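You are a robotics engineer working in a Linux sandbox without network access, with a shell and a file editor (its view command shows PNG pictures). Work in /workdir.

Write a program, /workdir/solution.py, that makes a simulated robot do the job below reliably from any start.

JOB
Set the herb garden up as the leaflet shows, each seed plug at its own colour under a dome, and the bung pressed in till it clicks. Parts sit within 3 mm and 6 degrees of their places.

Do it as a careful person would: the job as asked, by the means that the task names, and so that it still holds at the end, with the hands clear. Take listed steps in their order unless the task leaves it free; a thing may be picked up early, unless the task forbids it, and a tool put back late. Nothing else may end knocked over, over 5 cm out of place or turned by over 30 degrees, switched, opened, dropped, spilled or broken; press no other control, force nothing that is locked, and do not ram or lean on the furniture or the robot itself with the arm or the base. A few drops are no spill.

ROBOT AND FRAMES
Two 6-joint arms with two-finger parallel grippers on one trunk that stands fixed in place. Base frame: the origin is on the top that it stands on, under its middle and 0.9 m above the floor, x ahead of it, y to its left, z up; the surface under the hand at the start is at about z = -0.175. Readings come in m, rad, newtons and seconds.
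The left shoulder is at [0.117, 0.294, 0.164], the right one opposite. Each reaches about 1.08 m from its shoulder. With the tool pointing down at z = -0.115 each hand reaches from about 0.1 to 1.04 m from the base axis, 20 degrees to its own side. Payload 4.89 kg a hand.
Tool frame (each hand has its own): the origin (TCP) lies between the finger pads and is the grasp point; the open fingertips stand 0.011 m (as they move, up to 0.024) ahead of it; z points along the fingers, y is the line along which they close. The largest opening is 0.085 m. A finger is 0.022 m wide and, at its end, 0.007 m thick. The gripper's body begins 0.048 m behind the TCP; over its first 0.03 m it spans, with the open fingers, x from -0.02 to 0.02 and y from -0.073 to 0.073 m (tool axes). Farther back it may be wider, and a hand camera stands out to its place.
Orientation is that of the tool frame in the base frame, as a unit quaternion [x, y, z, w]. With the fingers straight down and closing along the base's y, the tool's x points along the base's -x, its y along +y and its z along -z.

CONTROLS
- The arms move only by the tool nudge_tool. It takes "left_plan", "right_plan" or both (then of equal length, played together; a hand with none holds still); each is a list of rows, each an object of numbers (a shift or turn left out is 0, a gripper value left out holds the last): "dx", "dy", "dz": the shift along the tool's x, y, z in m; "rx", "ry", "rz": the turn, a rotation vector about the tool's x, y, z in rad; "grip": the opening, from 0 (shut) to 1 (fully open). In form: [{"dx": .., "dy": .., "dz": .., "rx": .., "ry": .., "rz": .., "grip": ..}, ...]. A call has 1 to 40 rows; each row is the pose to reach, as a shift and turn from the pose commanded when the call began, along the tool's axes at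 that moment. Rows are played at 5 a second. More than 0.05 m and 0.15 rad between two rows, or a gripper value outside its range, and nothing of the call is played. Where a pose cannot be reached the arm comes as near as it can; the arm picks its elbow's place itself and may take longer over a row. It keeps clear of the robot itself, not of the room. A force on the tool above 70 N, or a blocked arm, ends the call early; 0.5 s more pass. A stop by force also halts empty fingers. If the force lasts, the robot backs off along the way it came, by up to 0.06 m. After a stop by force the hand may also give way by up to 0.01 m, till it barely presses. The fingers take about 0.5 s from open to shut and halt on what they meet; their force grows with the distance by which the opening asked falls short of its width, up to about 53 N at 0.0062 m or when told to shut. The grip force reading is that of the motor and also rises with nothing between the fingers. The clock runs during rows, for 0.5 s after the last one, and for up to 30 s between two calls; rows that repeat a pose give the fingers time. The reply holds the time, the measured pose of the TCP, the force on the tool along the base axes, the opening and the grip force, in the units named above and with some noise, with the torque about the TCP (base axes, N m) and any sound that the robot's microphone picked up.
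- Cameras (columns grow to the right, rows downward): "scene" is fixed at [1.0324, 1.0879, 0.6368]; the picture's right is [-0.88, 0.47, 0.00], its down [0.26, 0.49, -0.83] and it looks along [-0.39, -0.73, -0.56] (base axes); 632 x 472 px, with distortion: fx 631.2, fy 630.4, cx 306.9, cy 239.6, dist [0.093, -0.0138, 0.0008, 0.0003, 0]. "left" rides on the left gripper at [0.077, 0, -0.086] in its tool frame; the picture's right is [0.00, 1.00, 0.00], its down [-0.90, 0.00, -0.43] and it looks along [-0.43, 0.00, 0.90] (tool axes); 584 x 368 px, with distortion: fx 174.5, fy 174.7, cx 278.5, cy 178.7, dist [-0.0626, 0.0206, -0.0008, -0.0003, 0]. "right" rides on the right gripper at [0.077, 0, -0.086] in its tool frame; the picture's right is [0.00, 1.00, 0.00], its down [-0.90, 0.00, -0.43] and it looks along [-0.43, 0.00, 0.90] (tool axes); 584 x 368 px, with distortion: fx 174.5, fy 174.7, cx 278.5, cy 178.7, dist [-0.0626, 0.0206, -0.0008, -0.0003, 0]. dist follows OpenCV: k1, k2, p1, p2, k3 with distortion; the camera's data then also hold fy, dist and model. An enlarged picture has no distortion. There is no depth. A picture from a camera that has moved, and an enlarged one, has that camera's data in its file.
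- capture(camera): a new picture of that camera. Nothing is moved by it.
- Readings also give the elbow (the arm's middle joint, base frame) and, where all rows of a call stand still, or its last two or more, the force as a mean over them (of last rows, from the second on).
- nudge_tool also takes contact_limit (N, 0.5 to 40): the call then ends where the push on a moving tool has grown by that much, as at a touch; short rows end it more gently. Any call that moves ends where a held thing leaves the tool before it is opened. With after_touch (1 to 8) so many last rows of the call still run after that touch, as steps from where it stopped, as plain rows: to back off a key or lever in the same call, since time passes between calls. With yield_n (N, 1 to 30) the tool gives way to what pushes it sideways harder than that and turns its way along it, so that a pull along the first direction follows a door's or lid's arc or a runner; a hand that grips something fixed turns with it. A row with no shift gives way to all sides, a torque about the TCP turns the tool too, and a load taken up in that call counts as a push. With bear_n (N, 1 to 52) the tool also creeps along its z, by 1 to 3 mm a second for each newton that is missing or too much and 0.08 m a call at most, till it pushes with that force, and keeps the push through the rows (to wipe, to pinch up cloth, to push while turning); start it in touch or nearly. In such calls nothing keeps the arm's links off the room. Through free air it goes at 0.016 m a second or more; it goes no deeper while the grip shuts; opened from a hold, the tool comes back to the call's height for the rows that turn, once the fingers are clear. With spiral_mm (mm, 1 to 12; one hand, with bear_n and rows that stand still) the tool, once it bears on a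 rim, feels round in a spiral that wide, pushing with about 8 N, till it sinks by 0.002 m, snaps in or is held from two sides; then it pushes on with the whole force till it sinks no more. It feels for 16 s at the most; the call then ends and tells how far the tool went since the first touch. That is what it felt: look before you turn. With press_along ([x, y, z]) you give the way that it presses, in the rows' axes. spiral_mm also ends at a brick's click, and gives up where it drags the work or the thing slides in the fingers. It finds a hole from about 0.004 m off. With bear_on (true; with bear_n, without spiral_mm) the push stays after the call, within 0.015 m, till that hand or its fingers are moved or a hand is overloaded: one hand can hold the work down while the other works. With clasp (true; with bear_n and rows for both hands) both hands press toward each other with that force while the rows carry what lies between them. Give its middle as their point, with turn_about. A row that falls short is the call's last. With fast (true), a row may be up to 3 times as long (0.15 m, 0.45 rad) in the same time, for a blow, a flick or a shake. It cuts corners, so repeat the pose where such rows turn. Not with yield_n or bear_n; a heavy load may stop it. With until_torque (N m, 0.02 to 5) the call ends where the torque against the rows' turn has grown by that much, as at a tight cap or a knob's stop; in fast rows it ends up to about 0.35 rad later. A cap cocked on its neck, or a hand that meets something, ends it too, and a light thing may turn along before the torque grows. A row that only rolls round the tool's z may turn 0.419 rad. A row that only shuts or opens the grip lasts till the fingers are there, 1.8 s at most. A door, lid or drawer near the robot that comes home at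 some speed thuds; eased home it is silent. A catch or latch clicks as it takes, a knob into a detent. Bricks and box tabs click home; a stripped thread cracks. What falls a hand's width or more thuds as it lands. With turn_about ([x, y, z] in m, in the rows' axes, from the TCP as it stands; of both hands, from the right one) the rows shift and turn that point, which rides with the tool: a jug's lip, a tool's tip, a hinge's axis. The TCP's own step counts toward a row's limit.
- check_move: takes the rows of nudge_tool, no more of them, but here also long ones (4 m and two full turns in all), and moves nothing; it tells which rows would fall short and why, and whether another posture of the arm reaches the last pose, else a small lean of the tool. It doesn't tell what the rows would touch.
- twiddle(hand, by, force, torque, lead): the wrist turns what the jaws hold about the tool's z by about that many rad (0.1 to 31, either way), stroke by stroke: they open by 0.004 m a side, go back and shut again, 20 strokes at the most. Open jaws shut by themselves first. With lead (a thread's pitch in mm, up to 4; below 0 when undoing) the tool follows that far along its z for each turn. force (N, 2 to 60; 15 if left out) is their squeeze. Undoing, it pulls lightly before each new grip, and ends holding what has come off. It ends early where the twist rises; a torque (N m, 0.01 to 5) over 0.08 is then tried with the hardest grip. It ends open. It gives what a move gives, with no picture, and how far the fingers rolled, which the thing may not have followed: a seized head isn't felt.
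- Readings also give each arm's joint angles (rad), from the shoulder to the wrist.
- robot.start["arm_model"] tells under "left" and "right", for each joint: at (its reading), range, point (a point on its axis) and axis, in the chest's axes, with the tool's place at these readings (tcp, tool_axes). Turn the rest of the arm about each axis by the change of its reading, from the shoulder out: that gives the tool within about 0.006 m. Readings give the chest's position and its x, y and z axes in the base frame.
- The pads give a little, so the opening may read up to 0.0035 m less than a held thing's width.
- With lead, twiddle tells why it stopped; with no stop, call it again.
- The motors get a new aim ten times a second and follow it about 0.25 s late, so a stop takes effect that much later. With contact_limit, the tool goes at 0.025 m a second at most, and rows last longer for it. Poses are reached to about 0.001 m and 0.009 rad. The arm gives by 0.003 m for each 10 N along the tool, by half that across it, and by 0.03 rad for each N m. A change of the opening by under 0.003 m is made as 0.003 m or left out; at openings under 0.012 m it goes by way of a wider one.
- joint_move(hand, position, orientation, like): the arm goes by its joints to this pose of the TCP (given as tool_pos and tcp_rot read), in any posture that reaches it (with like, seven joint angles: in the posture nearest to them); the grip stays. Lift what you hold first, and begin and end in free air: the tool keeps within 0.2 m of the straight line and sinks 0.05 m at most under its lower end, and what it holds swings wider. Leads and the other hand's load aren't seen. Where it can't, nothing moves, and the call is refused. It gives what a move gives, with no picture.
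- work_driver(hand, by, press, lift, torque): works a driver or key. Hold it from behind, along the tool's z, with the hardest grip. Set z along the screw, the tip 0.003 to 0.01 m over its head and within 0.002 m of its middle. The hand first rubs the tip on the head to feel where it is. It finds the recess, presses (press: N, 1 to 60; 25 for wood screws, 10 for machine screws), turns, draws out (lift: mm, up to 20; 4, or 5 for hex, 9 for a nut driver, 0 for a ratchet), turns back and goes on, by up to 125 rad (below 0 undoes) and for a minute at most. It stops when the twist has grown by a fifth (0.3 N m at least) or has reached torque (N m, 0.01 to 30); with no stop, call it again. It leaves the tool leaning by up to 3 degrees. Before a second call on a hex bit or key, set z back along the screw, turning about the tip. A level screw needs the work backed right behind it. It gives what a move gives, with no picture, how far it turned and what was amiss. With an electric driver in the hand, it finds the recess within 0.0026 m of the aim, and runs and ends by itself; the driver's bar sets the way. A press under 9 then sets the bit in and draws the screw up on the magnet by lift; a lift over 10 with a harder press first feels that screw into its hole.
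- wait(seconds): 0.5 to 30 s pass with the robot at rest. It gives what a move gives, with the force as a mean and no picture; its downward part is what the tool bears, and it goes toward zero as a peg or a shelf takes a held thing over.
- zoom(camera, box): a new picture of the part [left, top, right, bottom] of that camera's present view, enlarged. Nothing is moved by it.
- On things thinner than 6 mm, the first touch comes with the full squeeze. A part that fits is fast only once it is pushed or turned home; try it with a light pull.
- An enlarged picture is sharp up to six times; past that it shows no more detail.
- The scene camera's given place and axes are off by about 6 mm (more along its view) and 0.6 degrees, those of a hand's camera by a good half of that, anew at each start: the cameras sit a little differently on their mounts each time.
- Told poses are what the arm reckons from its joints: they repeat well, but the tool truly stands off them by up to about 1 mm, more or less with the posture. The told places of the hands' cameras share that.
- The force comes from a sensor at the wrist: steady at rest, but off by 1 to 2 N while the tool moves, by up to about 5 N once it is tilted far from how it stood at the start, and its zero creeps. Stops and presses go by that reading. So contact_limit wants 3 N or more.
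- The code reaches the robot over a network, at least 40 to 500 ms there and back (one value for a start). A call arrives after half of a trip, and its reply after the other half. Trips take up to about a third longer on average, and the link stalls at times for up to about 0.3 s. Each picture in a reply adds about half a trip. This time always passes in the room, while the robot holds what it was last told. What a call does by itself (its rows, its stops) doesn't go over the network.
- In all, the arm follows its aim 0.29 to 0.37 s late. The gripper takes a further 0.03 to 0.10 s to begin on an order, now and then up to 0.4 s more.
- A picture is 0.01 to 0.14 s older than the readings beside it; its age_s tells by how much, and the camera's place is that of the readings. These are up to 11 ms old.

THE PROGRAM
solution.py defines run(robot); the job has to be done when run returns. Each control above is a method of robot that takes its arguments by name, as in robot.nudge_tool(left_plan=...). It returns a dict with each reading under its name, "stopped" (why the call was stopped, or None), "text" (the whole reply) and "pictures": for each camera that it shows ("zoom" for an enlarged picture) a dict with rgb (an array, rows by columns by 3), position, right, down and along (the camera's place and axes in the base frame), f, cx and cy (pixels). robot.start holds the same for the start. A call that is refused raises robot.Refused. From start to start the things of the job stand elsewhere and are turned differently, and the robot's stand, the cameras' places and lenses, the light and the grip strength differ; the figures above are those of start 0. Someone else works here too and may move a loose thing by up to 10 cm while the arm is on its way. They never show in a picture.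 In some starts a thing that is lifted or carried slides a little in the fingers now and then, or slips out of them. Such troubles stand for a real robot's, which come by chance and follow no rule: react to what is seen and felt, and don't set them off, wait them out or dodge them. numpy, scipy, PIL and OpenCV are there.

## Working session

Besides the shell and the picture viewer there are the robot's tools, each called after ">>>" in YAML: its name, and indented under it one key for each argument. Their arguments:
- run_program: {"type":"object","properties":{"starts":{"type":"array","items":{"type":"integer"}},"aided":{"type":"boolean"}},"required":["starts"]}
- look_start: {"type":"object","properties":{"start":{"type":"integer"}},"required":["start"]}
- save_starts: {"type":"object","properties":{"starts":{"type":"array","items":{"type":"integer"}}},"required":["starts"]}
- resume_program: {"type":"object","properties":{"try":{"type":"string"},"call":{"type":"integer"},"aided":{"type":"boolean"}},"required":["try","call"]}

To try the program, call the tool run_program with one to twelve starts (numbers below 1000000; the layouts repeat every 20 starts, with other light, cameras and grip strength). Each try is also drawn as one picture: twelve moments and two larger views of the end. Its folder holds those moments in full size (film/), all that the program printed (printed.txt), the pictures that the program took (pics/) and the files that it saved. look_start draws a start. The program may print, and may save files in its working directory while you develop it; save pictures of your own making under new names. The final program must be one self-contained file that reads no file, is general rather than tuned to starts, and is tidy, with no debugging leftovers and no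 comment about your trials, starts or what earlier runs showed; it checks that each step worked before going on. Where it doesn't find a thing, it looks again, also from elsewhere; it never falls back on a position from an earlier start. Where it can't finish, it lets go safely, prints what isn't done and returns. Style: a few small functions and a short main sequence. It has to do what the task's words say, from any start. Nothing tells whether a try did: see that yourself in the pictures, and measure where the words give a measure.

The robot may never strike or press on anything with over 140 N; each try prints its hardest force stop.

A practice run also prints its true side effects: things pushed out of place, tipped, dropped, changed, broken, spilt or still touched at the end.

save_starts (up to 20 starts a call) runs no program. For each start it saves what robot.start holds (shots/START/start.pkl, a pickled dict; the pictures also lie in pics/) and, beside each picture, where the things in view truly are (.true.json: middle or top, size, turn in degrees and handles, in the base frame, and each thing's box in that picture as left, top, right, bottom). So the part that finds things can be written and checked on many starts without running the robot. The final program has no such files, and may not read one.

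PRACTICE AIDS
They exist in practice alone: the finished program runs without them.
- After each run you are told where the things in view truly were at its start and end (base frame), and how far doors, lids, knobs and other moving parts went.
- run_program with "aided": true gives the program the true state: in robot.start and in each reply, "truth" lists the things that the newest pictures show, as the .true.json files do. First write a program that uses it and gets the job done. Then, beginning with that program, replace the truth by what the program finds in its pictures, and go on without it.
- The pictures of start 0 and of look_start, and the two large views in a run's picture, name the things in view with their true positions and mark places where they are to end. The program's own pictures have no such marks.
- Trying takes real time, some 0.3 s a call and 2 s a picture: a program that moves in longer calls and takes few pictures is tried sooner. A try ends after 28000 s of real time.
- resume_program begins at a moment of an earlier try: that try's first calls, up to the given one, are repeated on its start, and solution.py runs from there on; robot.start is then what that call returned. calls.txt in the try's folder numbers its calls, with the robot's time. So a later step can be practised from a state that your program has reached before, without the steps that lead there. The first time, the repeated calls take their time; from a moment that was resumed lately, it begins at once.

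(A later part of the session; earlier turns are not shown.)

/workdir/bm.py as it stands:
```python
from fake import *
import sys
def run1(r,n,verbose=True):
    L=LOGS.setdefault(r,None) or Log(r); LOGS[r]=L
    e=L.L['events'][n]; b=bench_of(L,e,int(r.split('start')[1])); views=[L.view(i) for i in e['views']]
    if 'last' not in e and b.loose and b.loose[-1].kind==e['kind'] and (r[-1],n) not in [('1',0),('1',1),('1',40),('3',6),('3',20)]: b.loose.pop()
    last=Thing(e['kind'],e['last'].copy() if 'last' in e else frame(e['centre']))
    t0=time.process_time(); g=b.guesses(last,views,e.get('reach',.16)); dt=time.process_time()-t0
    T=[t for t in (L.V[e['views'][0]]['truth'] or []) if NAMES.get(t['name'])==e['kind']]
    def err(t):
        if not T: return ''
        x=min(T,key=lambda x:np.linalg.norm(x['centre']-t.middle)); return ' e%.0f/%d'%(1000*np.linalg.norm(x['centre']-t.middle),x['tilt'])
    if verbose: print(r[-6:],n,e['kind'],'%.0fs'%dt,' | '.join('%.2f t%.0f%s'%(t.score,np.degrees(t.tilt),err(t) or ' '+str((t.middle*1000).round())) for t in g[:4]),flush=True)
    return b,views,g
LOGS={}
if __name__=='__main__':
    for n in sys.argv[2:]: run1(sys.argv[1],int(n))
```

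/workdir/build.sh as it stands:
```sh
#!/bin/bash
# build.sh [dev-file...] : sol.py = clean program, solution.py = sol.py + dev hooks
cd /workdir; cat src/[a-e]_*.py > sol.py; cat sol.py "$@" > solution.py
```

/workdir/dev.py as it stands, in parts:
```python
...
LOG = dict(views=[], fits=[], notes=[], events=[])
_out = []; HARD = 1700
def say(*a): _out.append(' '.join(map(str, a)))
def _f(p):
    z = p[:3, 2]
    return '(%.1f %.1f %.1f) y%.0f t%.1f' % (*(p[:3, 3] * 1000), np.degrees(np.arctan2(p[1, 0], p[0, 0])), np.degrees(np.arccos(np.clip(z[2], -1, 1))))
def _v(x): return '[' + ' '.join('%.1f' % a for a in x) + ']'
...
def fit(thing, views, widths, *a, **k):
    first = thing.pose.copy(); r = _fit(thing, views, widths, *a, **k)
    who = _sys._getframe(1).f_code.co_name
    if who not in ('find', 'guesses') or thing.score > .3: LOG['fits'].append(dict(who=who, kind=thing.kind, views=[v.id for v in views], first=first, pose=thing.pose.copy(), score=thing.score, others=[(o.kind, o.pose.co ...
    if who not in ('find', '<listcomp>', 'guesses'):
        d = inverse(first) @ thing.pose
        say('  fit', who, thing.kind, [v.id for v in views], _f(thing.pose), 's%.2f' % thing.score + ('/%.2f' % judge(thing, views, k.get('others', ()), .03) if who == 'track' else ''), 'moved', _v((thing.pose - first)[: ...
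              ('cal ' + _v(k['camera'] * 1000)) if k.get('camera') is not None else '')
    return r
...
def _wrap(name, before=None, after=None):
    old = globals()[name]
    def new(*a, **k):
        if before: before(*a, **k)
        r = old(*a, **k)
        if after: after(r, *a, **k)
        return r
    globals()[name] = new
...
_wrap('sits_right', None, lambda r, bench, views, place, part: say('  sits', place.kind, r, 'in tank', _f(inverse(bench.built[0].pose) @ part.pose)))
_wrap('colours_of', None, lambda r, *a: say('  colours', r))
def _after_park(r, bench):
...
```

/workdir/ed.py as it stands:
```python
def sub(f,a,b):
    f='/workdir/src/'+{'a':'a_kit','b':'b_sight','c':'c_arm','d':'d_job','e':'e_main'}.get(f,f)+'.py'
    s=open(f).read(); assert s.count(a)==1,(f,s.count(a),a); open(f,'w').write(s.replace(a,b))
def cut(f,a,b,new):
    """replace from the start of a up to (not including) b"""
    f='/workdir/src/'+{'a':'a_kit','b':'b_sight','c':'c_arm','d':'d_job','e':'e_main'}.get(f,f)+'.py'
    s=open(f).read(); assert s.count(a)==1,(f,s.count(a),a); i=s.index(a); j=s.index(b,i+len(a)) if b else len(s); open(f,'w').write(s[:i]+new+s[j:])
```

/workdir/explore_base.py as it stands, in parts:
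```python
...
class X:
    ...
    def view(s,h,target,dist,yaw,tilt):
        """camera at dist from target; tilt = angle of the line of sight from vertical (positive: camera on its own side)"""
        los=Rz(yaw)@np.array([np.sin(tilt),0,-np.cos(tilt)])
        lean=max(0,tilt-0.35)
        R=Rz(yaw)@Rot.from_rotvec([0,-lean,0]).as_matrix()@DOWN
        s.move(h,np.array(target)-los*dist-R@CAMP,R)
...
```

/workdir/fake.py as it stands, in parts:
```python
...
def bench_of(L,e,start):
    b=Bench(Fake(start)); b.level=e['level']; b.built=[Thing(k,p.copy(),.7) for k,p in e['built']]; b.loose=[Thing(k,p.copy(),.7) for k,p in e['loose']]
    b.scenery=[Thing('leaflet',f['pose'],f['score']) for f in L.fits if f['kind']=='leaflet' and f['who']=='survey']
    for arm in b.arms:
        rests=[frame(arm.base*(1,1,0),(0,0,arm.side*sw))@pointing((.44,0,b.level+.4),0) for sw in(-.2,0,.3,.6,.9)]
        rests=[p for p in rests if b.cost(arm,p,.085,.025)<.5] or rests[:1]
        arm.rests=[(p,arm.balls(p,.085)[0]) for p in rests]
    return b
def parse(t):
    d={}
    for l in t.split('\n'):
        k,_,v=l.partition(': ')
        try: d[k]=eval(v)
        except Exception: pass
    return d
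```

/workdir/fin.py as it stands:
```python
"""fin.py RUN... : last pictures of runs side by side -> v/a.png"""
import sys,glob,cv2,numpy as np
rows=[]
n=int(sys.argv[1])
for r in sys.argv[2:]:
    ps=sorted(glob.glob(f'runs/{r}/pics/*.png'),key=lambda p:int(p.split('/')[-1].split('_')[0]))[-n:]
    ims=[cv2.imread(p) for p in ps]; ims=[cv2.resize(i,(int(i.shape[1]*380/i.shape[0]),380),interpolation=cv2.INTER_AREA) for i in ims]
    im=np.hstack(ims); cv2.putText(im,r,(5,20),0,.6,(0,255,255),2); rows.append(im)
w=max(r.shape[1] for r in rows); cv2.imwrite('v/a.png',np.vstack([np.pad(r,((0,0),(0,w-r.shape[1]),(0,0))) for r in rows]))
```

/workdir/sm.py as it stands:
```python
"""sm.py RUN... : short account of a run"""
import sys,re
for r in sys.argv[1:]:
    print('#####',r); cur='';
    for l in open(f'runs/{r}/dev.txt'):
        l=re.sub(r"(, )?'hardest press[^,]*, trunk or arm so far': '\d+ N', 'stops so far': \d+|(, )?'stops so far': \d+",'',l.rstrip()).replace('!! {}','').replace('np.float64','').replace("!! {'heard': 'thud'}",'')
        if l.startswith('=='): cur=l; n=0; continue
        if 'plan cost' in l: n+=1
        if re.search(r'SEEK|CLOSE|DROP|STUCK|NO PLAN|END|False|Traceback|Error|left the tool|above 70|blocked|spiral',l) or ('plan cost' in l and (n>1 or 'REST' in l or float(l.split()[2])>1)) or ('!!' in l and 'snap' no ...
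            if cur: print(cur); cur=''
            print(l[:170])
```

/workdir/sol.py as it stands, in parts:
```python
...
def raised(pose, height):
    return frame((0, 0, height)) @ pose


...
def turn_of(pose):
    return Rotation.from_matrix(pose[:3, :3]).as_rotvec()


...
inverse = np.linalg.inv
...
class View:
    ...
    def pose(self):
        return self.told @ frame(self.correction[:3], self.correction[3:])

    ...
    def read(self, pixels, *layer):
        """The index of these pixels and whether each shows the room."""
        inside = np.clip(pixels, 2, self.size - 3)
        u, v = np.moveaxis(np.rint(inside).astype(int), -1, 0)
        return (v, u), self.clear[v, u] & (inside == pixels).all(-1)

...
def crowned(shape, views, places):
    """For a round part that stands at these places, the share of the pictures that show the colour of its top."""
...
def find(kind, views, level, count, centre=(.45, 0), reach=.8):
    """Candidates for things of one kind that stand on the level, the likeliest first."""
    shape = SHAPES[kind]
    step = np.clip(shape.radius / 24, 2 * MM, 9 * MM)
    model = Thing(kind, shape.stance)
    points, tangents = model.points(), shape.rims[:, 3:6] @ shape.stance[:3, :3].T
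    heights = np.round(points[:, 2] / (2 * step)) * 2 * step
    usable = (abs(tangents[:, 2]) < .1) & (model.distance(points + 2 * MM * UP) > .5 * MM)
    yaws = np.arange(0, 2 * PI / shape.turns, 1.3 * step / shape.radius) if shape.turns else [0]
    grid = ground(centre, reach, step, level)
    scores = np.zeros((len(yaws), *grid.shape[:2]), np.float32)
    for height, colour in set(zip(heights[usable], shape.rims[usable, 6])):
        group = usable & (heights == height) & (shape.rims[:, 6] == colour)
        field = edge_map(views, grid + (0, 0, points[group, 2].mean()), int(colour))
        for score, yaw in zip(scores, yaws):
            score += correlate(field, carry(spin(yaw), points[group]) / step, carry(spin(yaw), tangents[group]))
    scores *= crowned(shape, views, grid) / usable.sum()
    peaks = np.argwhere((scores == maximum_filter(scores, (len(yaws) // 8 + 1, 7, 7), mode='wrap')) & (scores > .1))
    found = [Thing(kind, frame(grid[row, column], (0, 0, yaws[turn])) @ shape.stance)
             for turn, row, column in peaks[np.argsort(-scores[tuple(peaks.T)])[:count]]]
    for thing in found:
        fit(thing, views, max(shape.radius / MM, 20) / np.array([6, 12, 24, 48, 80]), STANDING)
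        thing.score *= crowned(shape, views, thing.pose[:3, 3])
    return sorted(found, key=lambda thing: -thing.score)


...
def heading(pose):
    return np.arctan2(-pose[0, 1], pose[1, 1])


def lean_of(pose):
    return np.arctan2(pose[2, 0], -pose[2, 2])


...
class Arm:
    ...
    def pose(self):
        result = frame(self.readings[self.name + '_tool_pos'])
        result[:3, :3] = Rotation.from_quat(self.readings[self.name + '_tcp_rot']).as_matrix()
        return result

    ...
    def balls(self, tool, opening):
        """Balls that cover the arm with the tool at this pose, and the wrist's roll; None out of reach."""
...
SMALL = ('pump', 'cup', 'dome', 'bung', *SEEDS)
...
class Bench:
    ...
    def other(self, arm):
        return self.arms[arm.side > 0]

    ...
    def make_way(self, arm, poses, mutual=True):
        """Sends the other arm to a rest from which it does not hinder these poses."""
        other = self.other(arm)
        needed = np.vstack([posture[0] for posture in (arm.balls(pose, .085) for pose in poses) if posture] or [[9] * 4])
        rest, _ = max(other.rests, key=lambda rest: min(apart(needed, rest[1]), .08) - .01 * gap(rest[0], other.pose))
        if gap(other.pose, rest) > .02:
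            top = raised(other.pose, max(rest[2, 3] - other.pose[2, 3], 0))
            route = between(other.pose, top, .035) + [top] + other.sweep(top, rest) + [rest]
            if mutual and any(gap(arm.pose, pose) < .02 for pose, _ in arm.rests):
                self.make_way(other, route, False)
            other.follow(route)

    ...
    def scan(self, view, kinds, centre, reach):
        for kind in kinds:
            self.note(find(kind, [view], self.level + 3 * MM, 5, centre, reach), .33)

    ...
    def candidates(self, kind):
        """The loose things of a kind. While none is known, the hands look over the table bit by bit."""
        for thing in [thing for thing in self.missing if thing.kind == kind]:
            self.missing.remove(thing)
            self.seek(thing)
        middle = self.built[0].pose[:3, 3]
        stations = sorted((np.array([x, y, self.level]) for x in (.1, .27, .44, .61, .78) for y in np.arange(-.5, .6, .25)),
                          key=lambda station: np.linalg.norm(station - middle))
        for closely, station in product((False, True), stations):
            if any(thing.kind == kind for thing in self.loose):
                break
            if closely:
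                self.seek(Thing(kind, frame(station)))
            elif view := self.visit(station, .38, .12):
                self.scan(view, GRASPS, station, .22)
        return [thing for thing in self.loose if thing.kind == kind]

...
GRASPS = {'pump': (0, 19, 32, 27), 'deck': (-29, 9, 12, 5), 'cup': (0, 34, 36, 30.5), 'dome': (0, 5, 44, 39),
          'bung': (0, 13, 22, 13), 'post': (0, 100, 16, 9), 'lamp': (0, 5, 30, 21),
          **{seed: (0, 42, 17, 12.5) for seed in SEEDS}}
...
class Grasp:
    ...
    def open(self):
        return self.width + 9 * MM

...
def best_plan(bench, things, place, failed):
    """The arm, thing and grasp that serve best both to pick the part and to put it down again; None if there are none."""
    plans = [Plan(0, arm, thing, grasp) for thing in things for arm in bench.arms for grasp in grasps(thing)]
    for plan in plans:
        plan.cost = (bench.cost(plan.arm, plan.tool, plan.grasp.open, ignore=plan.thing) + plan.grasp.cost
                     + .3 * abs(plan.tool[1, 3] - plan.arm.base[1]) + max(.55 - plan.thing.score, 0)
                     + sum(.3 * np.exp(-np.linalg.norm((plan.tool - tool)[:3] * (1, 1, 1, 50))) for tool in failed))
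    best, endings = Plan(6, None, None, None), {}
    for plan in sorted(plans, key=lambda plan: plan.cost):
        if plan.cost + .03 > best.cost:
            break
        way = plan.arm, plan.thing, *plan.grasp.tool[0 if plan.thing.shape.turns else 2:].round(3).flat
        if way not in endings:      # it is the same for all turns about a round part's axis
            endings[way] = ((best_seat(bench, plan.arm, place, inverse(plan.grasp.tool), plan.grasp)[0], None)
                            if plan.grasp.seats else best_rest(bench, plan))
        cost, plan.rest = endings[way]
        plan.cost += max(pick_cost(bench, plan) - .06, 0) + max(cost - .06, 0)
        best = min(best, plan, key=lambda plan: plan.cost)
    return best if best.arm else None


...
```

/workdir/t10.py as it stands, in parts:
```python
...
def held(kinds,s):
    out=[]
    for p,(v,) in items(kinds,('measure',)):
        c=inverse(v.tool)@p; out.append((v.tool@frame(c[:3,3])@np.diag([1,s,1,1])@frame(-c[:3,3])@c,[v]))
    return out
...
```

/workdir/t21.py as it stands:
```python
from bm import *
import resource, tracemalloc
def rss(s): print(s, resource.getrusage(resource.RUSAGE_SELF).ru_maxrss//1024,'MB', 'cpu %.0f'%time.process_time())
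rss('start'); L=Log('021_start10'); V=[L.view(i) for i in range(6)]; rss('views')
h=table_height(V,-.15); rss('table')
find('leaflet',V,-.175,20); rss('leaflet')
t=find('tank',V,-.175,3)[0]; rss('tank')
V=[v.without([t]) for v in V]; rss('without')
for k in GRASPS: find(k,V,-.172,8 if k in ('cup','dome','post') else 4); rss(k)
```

```bash
cd /workdir && python - <<'E'
from ed import *
sub('b',"    scores *= crowned(shape, views, grid) / usable.sum()\n","""    scores /= usable.sum()
    likely = scores.max(0) > .1
    scores[:, likely] *= crowned(shape, views, grid[likely])
""")
sub('d',"            top = raised(other.pose, max(rest[2, 3] - other.pose[2, 3], 0))\n","""            tops = [raised(other.pose, rise) for rise in np.linspace(max(rest[2, 3] - other.pose[2, 3], 0), 0, 12)]
            top = next((pose for pose in tops if other.balls(pose, .085)), tops[-1])
""")
sub('d',"                self.scan(view, GRASPS, station, .22)\n","""                known = {thing.kind for thing in self.loose + self.built}
                self.scan(view, [other for other in GRASPS if other in (kind, *SMALL) or other not in known], station, .22)
""")
sub('e',"max(.55 - plan.thing.score, 0)","2 * max(.55 - plan.thing.score, 0)")
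E
./build.sh; python t21.py | tr '\n' ';'; cat > t22.py <<'E'
from bm import *
L=Log('021_start11'); e=L.L['events'][-1]; b=bench_of(L,e,11)
for n,name,t in L.L['notes']:
    if n in (130,131,133,134,148,149,151):
        d=parse(t)
        if 'right_tool_pos' not in d: continue
        b.arms[0].readings.update(d); a=b.arms[1]
        print(n,(a.pose[:3,3]*1000).round(),'y%.0f l%.0f'%(np.degrees(heading(a.pose)),np.degrees(lean_of(a.pose))),[round(a.pose[2,3]+h,2) for h in np.arange(-.1,.2,.02) if a.balls(raised(a.pose,h),.085)][-1:],d['right_joint angles'],[l[:230] for l in t.split('\n') if 'out of reach' in l])
E
python t22.py
```

```text
start 92 MB cpu 1;views 196 MB cpu 1;table 196 MB cpu 7;leaflet 251 MB cpu 14;tank 287 MB cpu 20;without 287 MB cpu 20;pump 313 MB cpu 23;deck 318 MB cpu 28;cup 318 MB cpu 32;dome 318 MB cpu 34;bung 318 MB cpu 36;post 336 MB cpu 38;lamp 336 MB cpu 43;green 336 MB cpu 45;yellow 336 MB cpu 48;red 336 MB cpu 50;purple 336 MB cpu 53;blue 336 MB cpu 55;130 [256. 332. 154.] y175 l-18 [np.float64(0.33)] [1.052, 0.78, 0.0, 0.967, 1.602, 1.283, -2.028] []
131 [193. 374. 135.] y-172 l-20 [np.float64(0.25)] [1.148, 0.908, 0.0, 0.778, 1.494, 1.276, -2.161] []
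133 [193. 372. 302.] y-172 l-20 [np.float64(0.26)] [1.147, 1.072, 0.0, 0.019, 0.906, 1.274, -2.161] ['right hand out of reach, approached as far as the arm can: row 6 (row 6: joint 3 at its end (1 is at the shoulder); short by 0.035 m and 0.0 rad)']
134 [193. 372. 302.] y-172 l-20 [np.float64(0.26)] [1.147, 1.072, 0.0, 0.019, 0.906, 1.274, -2.161] ['left hand out of reach, approached as far as the arm can: row 5 (row 5: the arm would meet the other arm; short by 0.015 m and 0.035 rad)']
148 [216. 374. 120.] y-180 l-20 [np.float64(0.26)] [1.115, 0.906, 0.0, 0.824, 1.56, 1.258, -2.053] []
149 [216. 372. 311.] y180 l-20 [np.float64(0.27)] [1.115, 1.065, 0.0, 0.019, 0.923, 1.257, -2.049] ['right hand out of reach, approached as far as the arm can: row 7 (row 7: joint 3 at its end (1 is at the shoulder); short by 0.031 m and 0.0 rad)']
151 [215. 371. 315.] y180 l-20 [np.float64(0.28)] [1.115, 1.058, 0.0, 0.019, 0.922, 1.255, -2.047] ['right hand out of reach, approached as far as the arm can: row 1 (row 1: joint 3 at its end (1 is at the shoulder); short by 0.027 m and 0.0 rad)']
```

```bash
cd /workdir && sed -i 's/HARD = 1700/HARD = 2300/' dev.py && python - <<'E'
s=open('/workdir/dev.py').read()
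s=s.replace("if who not in ('find', '<listcomp>', 'guesses'):","if who not in ('find', '<listcomp>', 'guesses', 'measure_hold'):")
s=s.replace("_wrap('colours_of'","""_mh = measure_hold
def measure_hold(arm, view):
    first = arm.pose @ arm.hold; _mh(arm, view); p = arm.held.pose
    say('  hold', arm.held.kind, [view.id], _f(p), 's%.2f' % arm.held.score, 'moved', _v((p - first)[:3, 3] * 1000), _v(np.degrees(turn_of(inverse(first) @ p))))
_wrap('colours_of'""")
open('/workdir/dev.py','w').write(s)
E
./build.sh dev.py
```

```text
(no output)
```

>>> run_program:
  starts: [31,32,33,34]

```text
start 31: the program ran to its end; ended at 1741 s after 675 calls; force stops 0; side effects: none; picture: runs/022_start31/film.png
truly, at the start (base frame, m): herb garden tank middle [0.253, 0.08, 0.035], turned 15.0 degrees; little water pump middle [0.207, 0.308, 0.026], turned -92.0 degrees; planting deck middle [0.412, 0.4, 0.017], turned -92.0 degrees; black net cup middle [0.446, -0.109, 0.025], turned -90.0 degrees; basil seed plug middle [0.372, -0.237, 0.031], turned -90.0 degrees; clear sprouting dome middle [0.446, -0.301, 0.021], turned -90.0 degrees; black net cup middle [0.446, -0.237, 0.025], turned -90.0 degrees; chive seed plug middle [0.059, -0.157, 0.027], turned 56.0 degrees; clear sprouting dome middle [0.372, -0.109, 0.021], turned -90.0 degrees; black net cup middle [0.372, -0.173, 0.025], turned -90.0 degrees; dill seed plug middle [0.446, -0.173, 0.031], turned -90.0 degrees; clear sprouting dome middle [0.298, -0.237, 0.021], turned -90.0 degrees; black net cup middle [0.372, -0.301, 0.025], turned -90.0 degrees; mint seed plug middle [0.27, -0.181, 0.031], turned -34.0 degrees; clear sprouting dome middle [0.224, -0.109, 0.021], turned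 -90.0 degrees; black net cup middle [0.298, -0.109, 0.025], turned -90.0 degrees
truly, at the end (base frame, m): herb garden tank middle [0.253, 0.08, 0.035], turned 15.0 degrees; planting deck middle [0.257, 0.064, 0.075], turned 15.0 degrees; black net cup middle [0.161, 0.062, 0.059], turned -59.0 degrees; basil seed plug middle [0.161, 0.062, 0.069], turned -75.0 degrees; black net cup middle [0.34, 0.112, 0.059], turned -45.0 degrees; clear sprouting dome middle [0.34, 0.112, 0.088], turned -75.0 degrees; black net cup middle [0.309, 0.051, 0.059], turned -63.0 degrees; mint seed plug middle [0.309, 0.051, 0.069], turned -19.0 degrees; clear sprouting dome middle [0.162, 0.062, 0.088], turned -76.0 degrees; thyme seed plug middle [0.339, 0.112, 0.069], turned -45.0 degrees; clear sprouting dome middle [0.309, 0.052, 0.088], turned -60.0 degrees; square lamp post middle [0.237, 0.141, 0.118], turned -165.0 degrees; grow lamp head middle [0.249, 0.098, 0.179], turned 15.0 degrees; filler bung middle [0.364, 0.054, 0.073], turned -44.0 degrees; teal shorts middle [0.311, 0.713, 0.036], its own corners (two of the hem, then the upper outer ends) [[0.271, 0.665, 0.005], [0.381, 0.685, 0.005], [0.398, 0.662, 0.029], [0.268, 0.621, 0.009]], the middle of its top edge [0.396, 0.705, 0.049], 20% lying open; brick red garden tray middle [0.332, 0.403, 0.01], turned -92.0 degrees
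real 2806 s cpu 411 s

start 32: the program ran to its end; ended at 1095 s after 471 calls; force stops 0; side effects: none; picture: runs/022_start32/film.png
truly, at the start (base frame, m): herb garden tank middle [0.552, 0.016, -0.14], turned -21.0 degrees; little water pump middle [0.629, -0.211, -0.149], turned 85.0 degrees; planting deck middle [0.419, -0.293, -0.158], turned 85.0 degrees; black net cup middle [0.404, 0.209, -0.15], turned 90.0 degrees; basil seed plug middle [0.478, 0.337, -0.144], turned 90.0 degrees; clear sprouting dome middle [0.404, 0.401, -0.154], turned 90.0 degrees; black net cup middle [0.404, 0.337, -0.15], turned 90.0 degrees; chive seed plug middle [0.762, 0.248, -0.148], turned -12.0 degrees; clear sprouting dome middle [0.478, 0.209, -0.154], turned 90.0 degrees; black net cup middle [0.478, 0.273, -0.15], turned 90.0 degrees; dill seed plug middle [0.404, 0.273, -0.144], turned 90.0 degrees; clear sprouting dome middle [0.552, 0.337, -0.154], turned 90.0 degrees; black net cup middle [0.478, 0.401, -0.15], turned 90.0 degrees; mint seed plug middle [0.587, 0.279, -0.144], turned 75.0 degrees; clear sprouting dome middle [0.626, 0.209, -0.154], turned 90.0 degrees; black net cup middle [0.552, 0.209, -0.15], turned 90.0 degrees
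truly, at the end (base frame, m): herb garden tank middle [0.552, 0.016, -0.14], turned -21.0 degrees; little water pump middle [0.491, 0.022, -0.141], turned 78.0 degrees; planting deck middle [0.546, -0.001, -0.1], turned -21.0 degrees; black net cup middle [0.496, -0.008, -0.116], turned 70.0 degrees; basil seed plug middle [0.47, 0.056, -0.106], turned 69.0 degrees; clear sprouting dome middle [0.471, 0.055, -0.087], turned 52.0 degrees; black net cup middle [0.555, 0.022, -0.116], turned 51.0 degrees; chive seed plug middle [0.496, -0.009, -0.106], turned -49.0 degrees; clear sprouting dome middle [0.496, -0.008, -0.087], turned 84.0 degrees; black net cup middle [0.641, -0.012, -0.116], turned 68.0 degrees; dill seed plug middle [0.555, 0.022, -0.106], turned 68.0 degrees; clear sprouting dome middle [0.642, -0.013, -0.087], turned 68.0 degrees; black net cup middle [0.47, 0.056, -0.116], turned 52.0 degrees; mint seed plug middle [0.58, -0.042, -0.106], turned 37.0 degrees; clear sprouting dome middle [0.581, -0.043, -0.087], turned 69.0 degrees; black net cup middle [0.58, -0.042, -0.116], turned 70.0 degrees
real 1967 s cpu 161 s

start 33: the program ran to its end; ended at 992 s after 479 calls; force stops 0; side effects: none; picture: runs/022_start33/film.png
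truly, at the start (base frame, m): herb garden tank middle [0.54, 0.062, -0.14], turned -5.0 degrees; little water pump middle [0.615, -0.133, -0.149], turned 94.0 degrees; planting deck middle [0.421, -0.248, -0.158], turned 94.0 degrees; black net cup middle [0.404, 0.259, -0.15], turned 90.0 degrees; basil seed plug middle [0.478, 0.387, -0.144], turned 90.0 degrees; clear sprouting dome middle [0.404, 0.451, -0.154], turned 90.0 degrees; black net cup middle [0.404, 0.387, -0.15], turned 90.0 degrees; chive seed plug middle [0.793, 0.369, -0.148], turned -161.0 degrees; clear sprouting dome middle [0.478, 0.259, -0.154], turned 90.0 degrees; black net cup middle [0.478, 0.323, -0.15], turned 90.0 degrees; dill seed plug middle [0.404, 0.323, -0.144], turned 90.0 degrees; clear sprouting dome middle [0.606, 0.338, -0.154], turned -110.0 degrees; black net cup middle [0.478, 0.451, -0.15], turned 90.0 degrees; mint seed plug middle [0.552, 0.323, -0.144], turned 90.0 degrees; clear sprouting dome middle [0.626, 0.259, -0.154], turned 90.0 degrees; black net cup middle [0.552, 0.259, -0.15], turned 90.0 degrees
truly, at the end (base frame, m): herb garden tank middle [0.54, 0.062, -0.14], turned -5.0 degrees; little water pump middle [0.478, 0.052, -0.141], turned 180.0 degrees; planting deck middle [0.538, 0.045, -0.1], turned -5.0 degrees; black net cup middle [0.582, 0.015, -0.116], turned 70.0 degrees; basil seed plug middle [0.449, 0.077, -0.106], turned 54.0 degrees; clear sprouting dome middle [0.541, 0.067, -0.087], turned 10.0 degrees; black net cup middle [0.448, 0.077, -0.116], turned 52.0 degrees; chive seed plug middle [0.491, 0.021, -0.106], turned 164.0 degrees; clear sprouting dome middle [0.582, 0.015, -0.087], turned 70.0 degrees; black net cup middle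 [0.632, 0.06, -0.116], turned 70.0 degrees; dill seed plug middle [0.54, 0.068, -0.106], turned 70.0 degrees; clear sprouting dome middle [0.632, 0.06, -0.087], turned -130.0 degrees; black net cup middle [0.541, 0.068, -0.116], turned 40.0 degrees; mint seed plug middle [0.582, 0.015, -0.106], turned 70.0 degrees; clear sprouting dome middle [0.49, 0.022, -0.087], turned 69.0 degrees; black net cup middle [0.49, 0.022, -0.116], turned 55.0 degrees
real 1804 s cpu 157 s

start 34: the program ran to its end; ended at 1062 s after 473 calls; force stops 0; side effects: none; picture: runs/022_start34/film.png
truly, at the start (base frame, m): herb garden tank middle [0.552, -0.05, -0.14], turned 117.0 degrees; little water pump middle [0.618, -0.258, -0.149], turned 93.0 degrees; planting deck middle [0.422, -0.368, -0.158], turned 93.0 degrees; black net cup middle [0.404, 0.159, -0.15], turned 90.0 degrees; basil seed plug middle [0.478, 0.287, -0.144], turned 90.0 degrees; clear sprouting dome middle [0.404, 0.351, -0.154], turned 90.0 degrees; black net cup middle [0.404, 0.287, -0.15], turned 90.0 degrees; chive seed plug middle [0.74, 0.227, -0.148], turned -11.0 degrees; clear sprouting dome middle [0.478, 0.159, -0.154], turned 90.0 degrees; black net cup middle [0.478, 0.223, -0.15], turned 90.0 degrees; dill seed plug middle [0.404, 0.223, -0.144], turned 90.0 degrees; clear sprouting dome middle [0.552, 0.287, -0.154], turned 90.0 degrees; black net cup middle [0.478, 0.351, -0.15], turned 90.0 degrees; mint seed plug middle [0.552, 0.223, -0.144], turned 90.0 degrees; clear sprouting dome middle [0.626, 0.159, -0.154], turned 90.0 degrees; black net cup middle [0.552, 0.159, -0.15], turned 90.0 degrees
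truly, at the end (base frame, m): herb garden tank middle [0.552, -0.05, -0.14], turned 117.0 degrees; little water pump middle [0.593, -0.095, -0.141], turned 150.0 degrees; planting deck middle [0.568, -0.042, -0.1], turned 117.0 degrees; black net cup middle [0.57, 0.01, -0.116], turned 88.0 degrees; basil seed plug middle [0.589, -0.136, -0.106], turned 48.0 degrees; clear sprouting dome middle [0.59, -0.136, -0.087], turned 41.0 degrees; black net cup middle [0.546, -0.055, -0.116], turned 71.0 degrees; chive seed plug middle [0.612, -0.072, -0.106], turned -45.0 degrees; clear sprouting dome middle [0.506, 0.028, -0.087], turned 72.0 degrees; black net cup middle [0.505, 0.028, -0.116], turned 73.0 degrees; dill seed plug middle [0.546, -0.055, -0.106], turned 86.0 degrees; clear sprouting dome middle [0.57, 0.01, -0.087], turned 53.0 degrees; black net cup middle [0.589, -0.135, -0.116], turned 42.0 degrees; mint seed plug middle [0.57, 0.009, -0.106], turned 58.0 degrees; clear sprouting dome middle [0.612, -0.072, -0.087], turned 57.0 degrees; black net cup middle [0.612, -0.071, -0.116], turned 72.0 degrees
real 2005 s cpu 165 s
```

```bash
cd /workdir; python sm.py 022_start31 022_start32 022_start33 022_start34 | cut -c1-160 | head -100; python fin.py 1 022_start31 022_start32 022_start33 022_start34
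```

```text
##### 022_start31
== pump (-60, 0, 12) cpu 62 call 42
  plan cost 3.52 left (206.0 308.8 2.5) y0 t0.0 tool [206.0 294.9 42.9] y-90 l46 of 1 REST [131.4 204.7 41.3] y-0 l46
  SEEK 0 pump [18, 19] [119.0 206.3 22.3] t5 0.68 | [241.0 363.9 29.2] t11 0.35
    CLOSE 1 pump [20] [118.2 205.5 21.4] t2 0.70 | [118.7 205.5 21.1] t1 0.69
  plan cost 0.43 left (117.6 205.9 -0.1) y90 t1.8 tool [124.5 201.7 44.7] y-30 l22 of 1
  sits pump True in tank (-59.6 0.4 12.0) y-0 t0.0
== cup (-92, 24, -24) cpu 109 call 114
  SEEK 2 cup [29] [254.0 379.7 23.2] t133 0.30 | [114.2 439.2 35.3] t157 0.29
    CLOSE 3 cup [30] [260.9 388.3 41.3] t129 0.32 | [258.3 384.2 36.7] t147 0.28
    CLOSE 4 cup []
    CLOSE 5 cup [31] [126.9 337.1 28.5] t69 0.20 | [146.6 356.8 26.9] t69 0.19
== purple (0, 0, 3) cpu 180 call 289
  plan cost 0.46 right (70.0 -148.7 3.7) y0 t0.0 tool [70.0 -148.7 70.1] y180 l0 of 1
  plan cost 0.48 right (70.0 -148.7 3.7) y0 t0.0 tool [70.0 -148.7 70.1] y-30 l0 of 1
  plan cost 0.57 right (70.0 -148.7 3.7) y0 t0.0 tool [70.0 -148.7 70.1] y120 l0 of 1
  plan cost 0.66 right (70.0 -148.7 3.7) y0 t0.0 tool [70.0 -148.7 70.1] y15 l0 of 1
  plan cost 0.55 right (59.4 -155.8 4.2) y0 t0.0 tool [56.1 -155.0 72.2] y165 l10 of 1
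  sits purple True in tank (-44.8 -25.0 41.0) y0 t0.0
== bung (100, -38, 0) cpu 238 call 445
  plan cost 0.81 left (190.1 378.8 4.5) y0 t0.0 tool [200.3 389.0 39.3] y45 l46 of 1 REST [422.7 409.8 38.5] y45 l46
  #452 t1098 left  [218.4 415.4 125.9] F [1.4 0.7 1.4] open 30.8 0.1  !! {'left hand out of reach, approached as far as the arm can': "row 3 (row 3: the arm wou
  #453 t1099 left  [218.5 415.6 125.9] F [1.2 0.5 1.1] open 30.8 0.0  !! {'left hand out of reach, approached as far as the arm can': "row 1 (row 1: the arm wou
  #454 t1102 left contact_limit=4 [209.0 401.6 78.5] F [0.8 0.5 1.3] open 30.8 0.1  !! {'left hand out of reach, approached as far as the arm can': "row 14 (row
  #455 t1103 left  [205.3 396.0 97.4] F [0.8 0.0 1.5] open 30.8 0.1  !! {'left hand out of reach, approached as far as the arm can': "row 1 (row 1: the arm woul
  plan cost 0.95 left (190.1 378.8 4.5) y0 t0.0 tool [204.0 382.6 39.4] y15 l46 of 1 REST [422.7 409.8 38.5] y45 l46
  #456 t1107 left  [205.6 396.2 97.7] F [1.1 0.5 1.3] open 30.8 0.1  !! {'left hand out of reach, approached as far as the arm can': "row 1 (row 1: the arm woul
  plan cost 1.21 left (190.1 378.8 4.5) y0 t0.0 tool [202.6 386.1 39.4] y30 l46 of 1 REST [422.7 409.8 38.5] y45 l46
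  #459 t1116 left  [210.9 392.6 125.2] F [1.1 0.5 1.7] open 30.8 0.1  !! {'left hand out of reach, approached as far as the arm can': "row 4 (row 4: the arm wou
  #465 t1126 left  [202.5 386.2 112.8] F [1.6 0.2 1.7] open 21.6 50.3  !! {'left hand out of reach, approached as far as the arm can': "row 3 (row 3: the arm wo
  SEEK 6 bung [82, 83] [191.5 380.1 13.6] t4 0.73 | [190.8 379.8 14.7] t11 0.61
    CLOSE 7 bung [84] [190.8 379.7 15.5] t1 0.80 | [188.5 377.3 11.1] t14 0.68
  plan cost 1.21 left (190.7 379.8 4.4) y0 t0.7 tool [203.6 386.9 39.1] y30 l46 of 1 REST [200.3 389.1 39.4] y45 l46
  #484 t1194 left  [209.8 392.3 125.4] F [1.4 0.6 1.4] open 31.2 0.2  !! {'left hand out of reach, approached as far as the arm can': "row 4 (row 4: the arm wou
  #490 t1205 left  [203.4 387.1 114.0] F [1.4 -0.3 1.1] open 21.6 50.3  !! {'left hand out of reach, approached as far as the arm can': "row 3 (row 3: the arm w
  SEEK 8 bung [86, 87] [191.5 381.9 12.9] t4 0.73 | [191.5 380.9 14.5] t6 0.72
    CLOSE 9 bung [88] [190.6 380.5 15.3] t1 0.80 | [192.1 381.3 23.3] t174 0.66
  plan cost 1.21 left (190.5 380.6 4.1) y-0 t0.8 tool [203.4 387.6 38.8] y30 l46 of 1 REST [200.5 389.9 39.3] y45 l46
  #509 t1271 left  [208.9 393.6 125.8] F [1.4 0.1 1.6] open 31.2 0.1  !! {'left hand out of reach, approached as far as the arm can': "row 4 (row 4: the arm wou
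  #515 t1282 left  [202.7 387.5 113.4] F [1.3 -0.1 1.3] open 21.6 50.5  !! {'left hand out of reach, approached as far as the arm can': "row 3 (row 3: the arm w
  SEEK 10 bung [90, 91] [191.0 380.9 14.2] t6 0.63 | [190.1 380.8 16.7] t16 0.63
    CLOSE 11 bung [92] [189.7 381.0 16.2] t7 0.71 | [191.3 381.4 25.5] t19 0.67
  plan cost 1.00 left (188.3 381.0 5.1) y0 t7.3 tool [202.1 386.2 41.7] y30 l38 of 1 REST [419.9 407.0 41.7] y45 l31
  #538 t1355 left contact_limit=4 [201.7 386.1 74.6] F [1.0 -0.2 1.8] open 31.2 0.2  !! {'left hand out of reach, approached as far as the arm can': "row 7 (row
  #539 t1356 left  [201.8 384.9 121.5] F [1.1 -0.1 1.5] open 31.2 0.0  !! {'left hand out of reach, approached as far as the arm can': "row 2 (row 2: the arm wo
  plan cost 1.20 left (188.2 380.6 5.4) y0 t7.3 tool [203.1 383.3 41.8] y15 l39 of 1 REST [419.9 407.0 41.7] y45 l32
  SEEK 12 bung [95, 96] [413.5 399.8 14.8] t3 0.61 | [413.2 399.8 15.8] t3 0.59
    CLOSE 13 bung [97, 98] [413.6 400.0 14.7] t1 0.71 | [413.1 400.2 14.8] t1 0.69
  plan cost 0.02 left (413.8 400.0 3.6) y-154 t1.2 tool [413.0 399.9 40.7] y26 l-1 of 1
  sits bung True in tank (99.8 -37.1 62.0) y0 t0.0
== lamp (0, 0, 125) cpu 322 call 610
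  SEEK 14 lamp [107, 108] [403.1 715.7 14.4] t3 0.21 | [377.3 718.9 16.7] t3 0.20
    CLOSE 15 lamp [109, 110] [387.5 702.4 14.4] t172 0.19 | [445.2 700.8 12.2] t176 0.19
    CLOSE 16 lamp [111, 112] [458.6 696.0 17.2] t176 0.19 | [455.2 699.7 14.0] t179 0.19
    CLOSE 17 lamp [113, 114] [261.4 700.1 21.2] t2 0.14 | [338.9 668.0 18.8] t5 0.13
  plan cost 0.30 left (330.1 437.3 4.5) y-92 t0.0 tool [333.4 437.1 34.6] y-2 l10 of 1
  sits lamp True in tank (0.5 77.4 170.0) y-1 t0.0
END t 1741 tank (257.1 63.9 1.0) y15 t0.0
##### 022_start32
== lamp (0, 0, 125) cpu 159 call 441
END t 1095 tank (544.8 -0.4 -175.1) y-22 t0.0
##### 022_start33
== lamp (0, 0, 125) cpu 155 call 448
END t 992 tank (537.2 45.0 -174.8) y-5 t0.0
##### 022_start34
== dome (0, 0, 32.5) cpu 129 call 308
  #327 t761 left bear_n=10 spiral_mm=3 [545.9 -55.2 -77.9] F [2.6 1.3 8.4] open 45.1 49.5  !! {'the left tool went since the first touch': [-0.0014, -0.0018, -0
== lamp (0, 0, 125) cpu 158 call 439
END t 1062 tank (566.9 -41.0 -175.0) y117 t0.0
```

View /workdir/v/a.png

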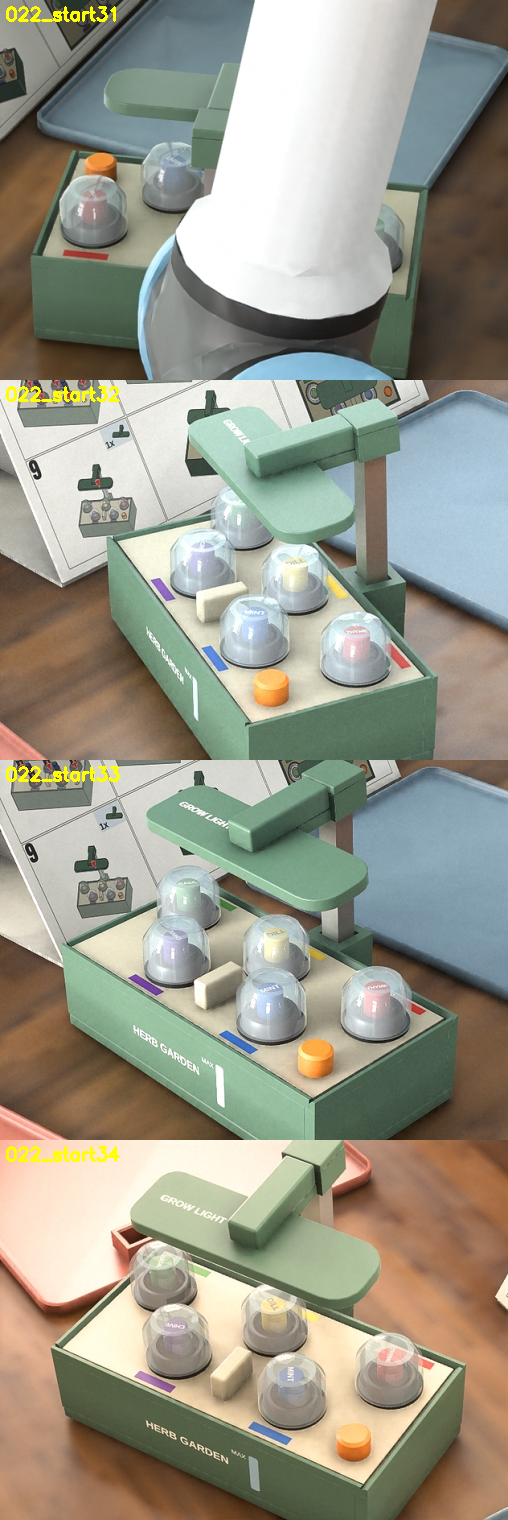

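```bash
cd /workdir && for r in runs/0{15,18,19,20,22}*; do echo -n "$r: "; grep -E 'sits (post|lamp) True' $r/dev.txt | sed 's/  sits//; s/True in tank//' | tr '\n' ' '; grep 'fit sits_right lamp' $r/dev.txt | tail -2 | head -1 | cut -d' ' -f10-; done; grep -A200 '^== post' runs/022_start31/dev.txt | sed "s/'hardest press.*//" | grep -v -E 'track|SEEK|CLOSE' | cut -c1-150 | head -40; grep -o "row 3 (row 3: the arm wo[^\"]*" runs/022_start31/dev.txt | head -2;  grep -o "row 14 (row[^\"]*" runs/022_start31/dev.txt | head -2; grep '  loose' runs/022_start31/dev.txt | awk '{printf "%s%s,%s %s; ",$2,$3,$4,$NF}' | sed 's/\.[0-9],/,/g; s/\.[0-9] 0/ 0/g'
```

```text
runs/015_start0:  post  (-0.3 83.3 45.0) y0 t0.0  lamp  (0.4 80.2 170.0) y-0 t0.1 y64 t0.7 s0.49 moved [3.6 -1.1 -0.0] [0.8 -0.1 -0.4] 
runs/015_start2:  post  (0.5 82.4 45.0) y-0 t0.0  lamp  (-0.1 79.1 170.0) y0 t0.0 y94 t2.0 s0.54 moved [4.4 -0.1 0.3] [2.0 -0.5 0.5] 
runs/018_start11: runs/018_start17:  post  (0.1 83.2 45.0) y-0 t0.0 y-72 t1.0 s0.08 moved [-2.3 1.2 -1.0] [0.9 -0.2 -0.2] 
runs/019_start17:  post  (-1.0 83.5 45.0) y-0 t0.0  lamp  (-2.7 78.8 170.0) y-0 t0.4 y-72 t3.9 s0.68 moved [-3.9 0.2 -1.3] [3.6 -0.1 0.3] 
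runs/019_start5:  post  (-0.0 83.0 45.0) y-0 t0.0  lamp  (0.4 79.1 170.0) y-1 t0.1 y-10 t2.1 s0.53 moved [-0.3 -2.7 -1.1] [1.8 1.2 0.0] 
runs/020_start11: runs/020_start17:  post  (-0.9 82.4 45.0) y-0 t0.0  lamp  (-1.2 79.3 170.0) y-0 t0.3 y-72 t1.6 s0.55 moved [-4.0 -1.1 0.1] [1.9 0.3 -0.0] 
runs/022_start31:  post  (-0.3 82.5 45.0) y-0 t0.0  lamp  (0.5 77.4 170.0) y-1 t0.0 y15 t2.1 s0.62 moved [1.0 -4.3 -1.9] [2.1 0.5 0.5] 
runs/022_start32:  post  (-0.5 83.5 45.0) y-1 t0.0  lamp  (-1.3 79.1 170.0) y-1 t0.1 y-23 t2.8 s0.58 moved [-1.8 -2.6 1.0] [2.5 1.2 -0.2] 
runs/022_start33:  post  (-0.3 83.4 45.0) y-0 t0.0  lamp  (-0.8 81.3 170.0) y-0 t0.1 y-6 t2.8 s0.62 moved [-1.1 -3.7 0.2] [2.9 0.2 -0.4] 
runs/022_start34:  post  (-0.3 83.6 45.0) y-0 t0.0  lamp  (0.4 80.7 170.0) y-0 t0.1 y117 t0.3 s0.42 moved [2.5 2.0 0.4] [0.4 0.2 0.2] 
== post (0, 83, 45) cpu 320 call 587
  plan cost 0.21 left (269.1 304.9 1.7) y-2 t0.0 tool [272.6 304.7 127.7] y-2 l10 of 1 
  fit inspect post [102] (268.1 305.6 2.4) y-2 t0.0 s0.74 moved [-1.0 0.7 0.7] [0.0 0.0 0.6] 
  #594 t1481 left contact_limit=4 [271.7 305.2 129.0] F [0.5 0.3 1.3] open 25.2 0.1  
  #595 t1482 left  [271.6 305.3 129.1] F [0.2 0.3 1.8] open 16.0 38.6  
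  hold post [103] (236.3 144.8 95.8) y-75 t0.4 s0.62 moved [0.6 0.5 0.6] [0.3 0.3 -0.0]
  #598 t1490 left contact_limit=8 [237.0 141.3 200.7] F [0.2 0.1 0.7] open 16.0 38.4  
  #602 t1498 left contact_limit=5 [237.1 141.5 170.5] F [0.9 -0.4 1.6] open 16.0 38.4 touch 
  eased post True off [0.1 -0.0 -1.6]
  #603 t1499 left  [237.1 141.5 170.4] F [0.2 0.1 1.3] open 24.8 0.0  
  #607 t1509 left contact_limit=18 [235.9 144.2 213.5] F [-0.3 1.0 17.3] open 0.0 54.1  
  fit sits_right post [104] (235.3 143.8 46.3) y15 t0.1 s0.61 moved [-0.3 -0.6 0.3] [-0.1 0.1 -0.1] 
  fit sits_right post [104] (235.4 143.8 46.0) y15 t0.0 s0.61 moved [0.2 0.1 0.0] [0.0 0.0 -0.2] 
  sits post True in tank (-0.3 82.5 45.0) y-0 t0.0
== lamp (0, 0, 125) cpu 322 call 610
  plan cost 0.78 left (342.5 742.2 4.8) y86 t0.0 tool [342.5 742.2 33.3] y-4 l0 of 1 
  fit inspect lamp [105] (340.4 745.0 4.8) y85 t0.0 s0.03 moved [-2.1 2.8 0.1] [0.0 0.0 -0.4] 
  plan cost 0.30 left (330.1 437.3 4.5) y-92 t0.0 tool [333.4 437.1 34.6] y-2 l10 of 1 
  fit inspect lamp [117] (330.6 438.5 4.6) y-93 t0.0 s0.75 moved [0.5 1.2 0.2] [0.0 0.0 -0.0] 
  #644 t1668 left contact_limit=4 [333.4 439.1 34.5] F [0.4 -0.1 1.7] open 40.0 0.0  
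  #645 t1670 left  [333.4 439.1 34.6] F [0.4 0.3 2.5] open 30.0 54.6  
  hold lamp [118] (235.9 142.7 215.1) y15 t1.1 s0.75 moved [0.2 -0.6 -0.9] [-0.9 0.0 0.2]
  fit regard deck [119] (258.2 64.5 63.0) y15 t0.0 s0.77 moved [-0.1 -0.1 0.0] [0.0 0.0 -0.0] 
  fit regard tank [119] (258.8 64.1 1.0) y15 t0.0 s0.60 moved [0.1 0.1 0.0] [0.0 0.0 0.1] 
  hold lamp [120] (237.2 143.5 215.2) y15 t0.4 s0.74 moved [-0.1 -0.2 -0.5] [0.4 0.0 0.1]
  #659 t1707 left contact_limit=8 [236.3 146.9 226.2] F [0.1 0.0 -0.2] open 30.0 54.1  
  #663 t1715 left contact_limit=5 [236.7 146.5 200.9] F [0.4 -0.1 1.8] open 30.0 54.6 touch 
  eased lamp True off [0.3 -0.2 -1.5]
  #664 t1716 left  [236.7 146.6 200.9] F [0.3 0.0 0.8] open 39.6 0.1  
  #668 t1726 left contact_limit=18 [237.5 143.7 220.9] F [-0.2 0.1 4.4] open 0.0 53.8 touch 
  fit sits_right lamp [121] (236.1 139.0 169.1) y15 t2.1 s0.62 moved [1.0 -4.3 -1.9] [2.1 0.5 0.5] 
  fit sits_right lamp [121] (237.3 138.8 171.0) y15 t0.0 s0.53 moved [1.1 -0.2 0.0] [0.0 0.0 -0.4] 
  sits lamp True in tank (0.5 77.4 170.0) y-1 t0.0
END t 1741 tank (257.1 63.9 1.0) y15 t0.0
row 3 (row 3: the arm would meet the robot's body; short by 0.005 m and 0.017 rad)
row 3 (row 3: the arm would meet the robot's body; short by 0.007 m and 0.0 rad)
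row 14 (row 14: the arm would meet the robot's body; short by 0.004 m and 0.0 rad)
deck(413,400 0.46; cup(226,286 0.29; dome(224,-299 0.41; lamp(342,742 0.22; cup(448,-109 0.74; cup(299,-108 0.77; cup(447,-237 0.82; cup(372,-302 0.82; cup(373,-173 0.82; dome(299,-237 0.65; dome(225,-108 0.68; dome(373,-109 0.7; dome(446,-301 0.77; green(372,-237 0.81; yellow(447,-173 0.73; red(303,-298 0.5; blue(271,-180 0.61; leaflet(500,-98 0.65; 
```

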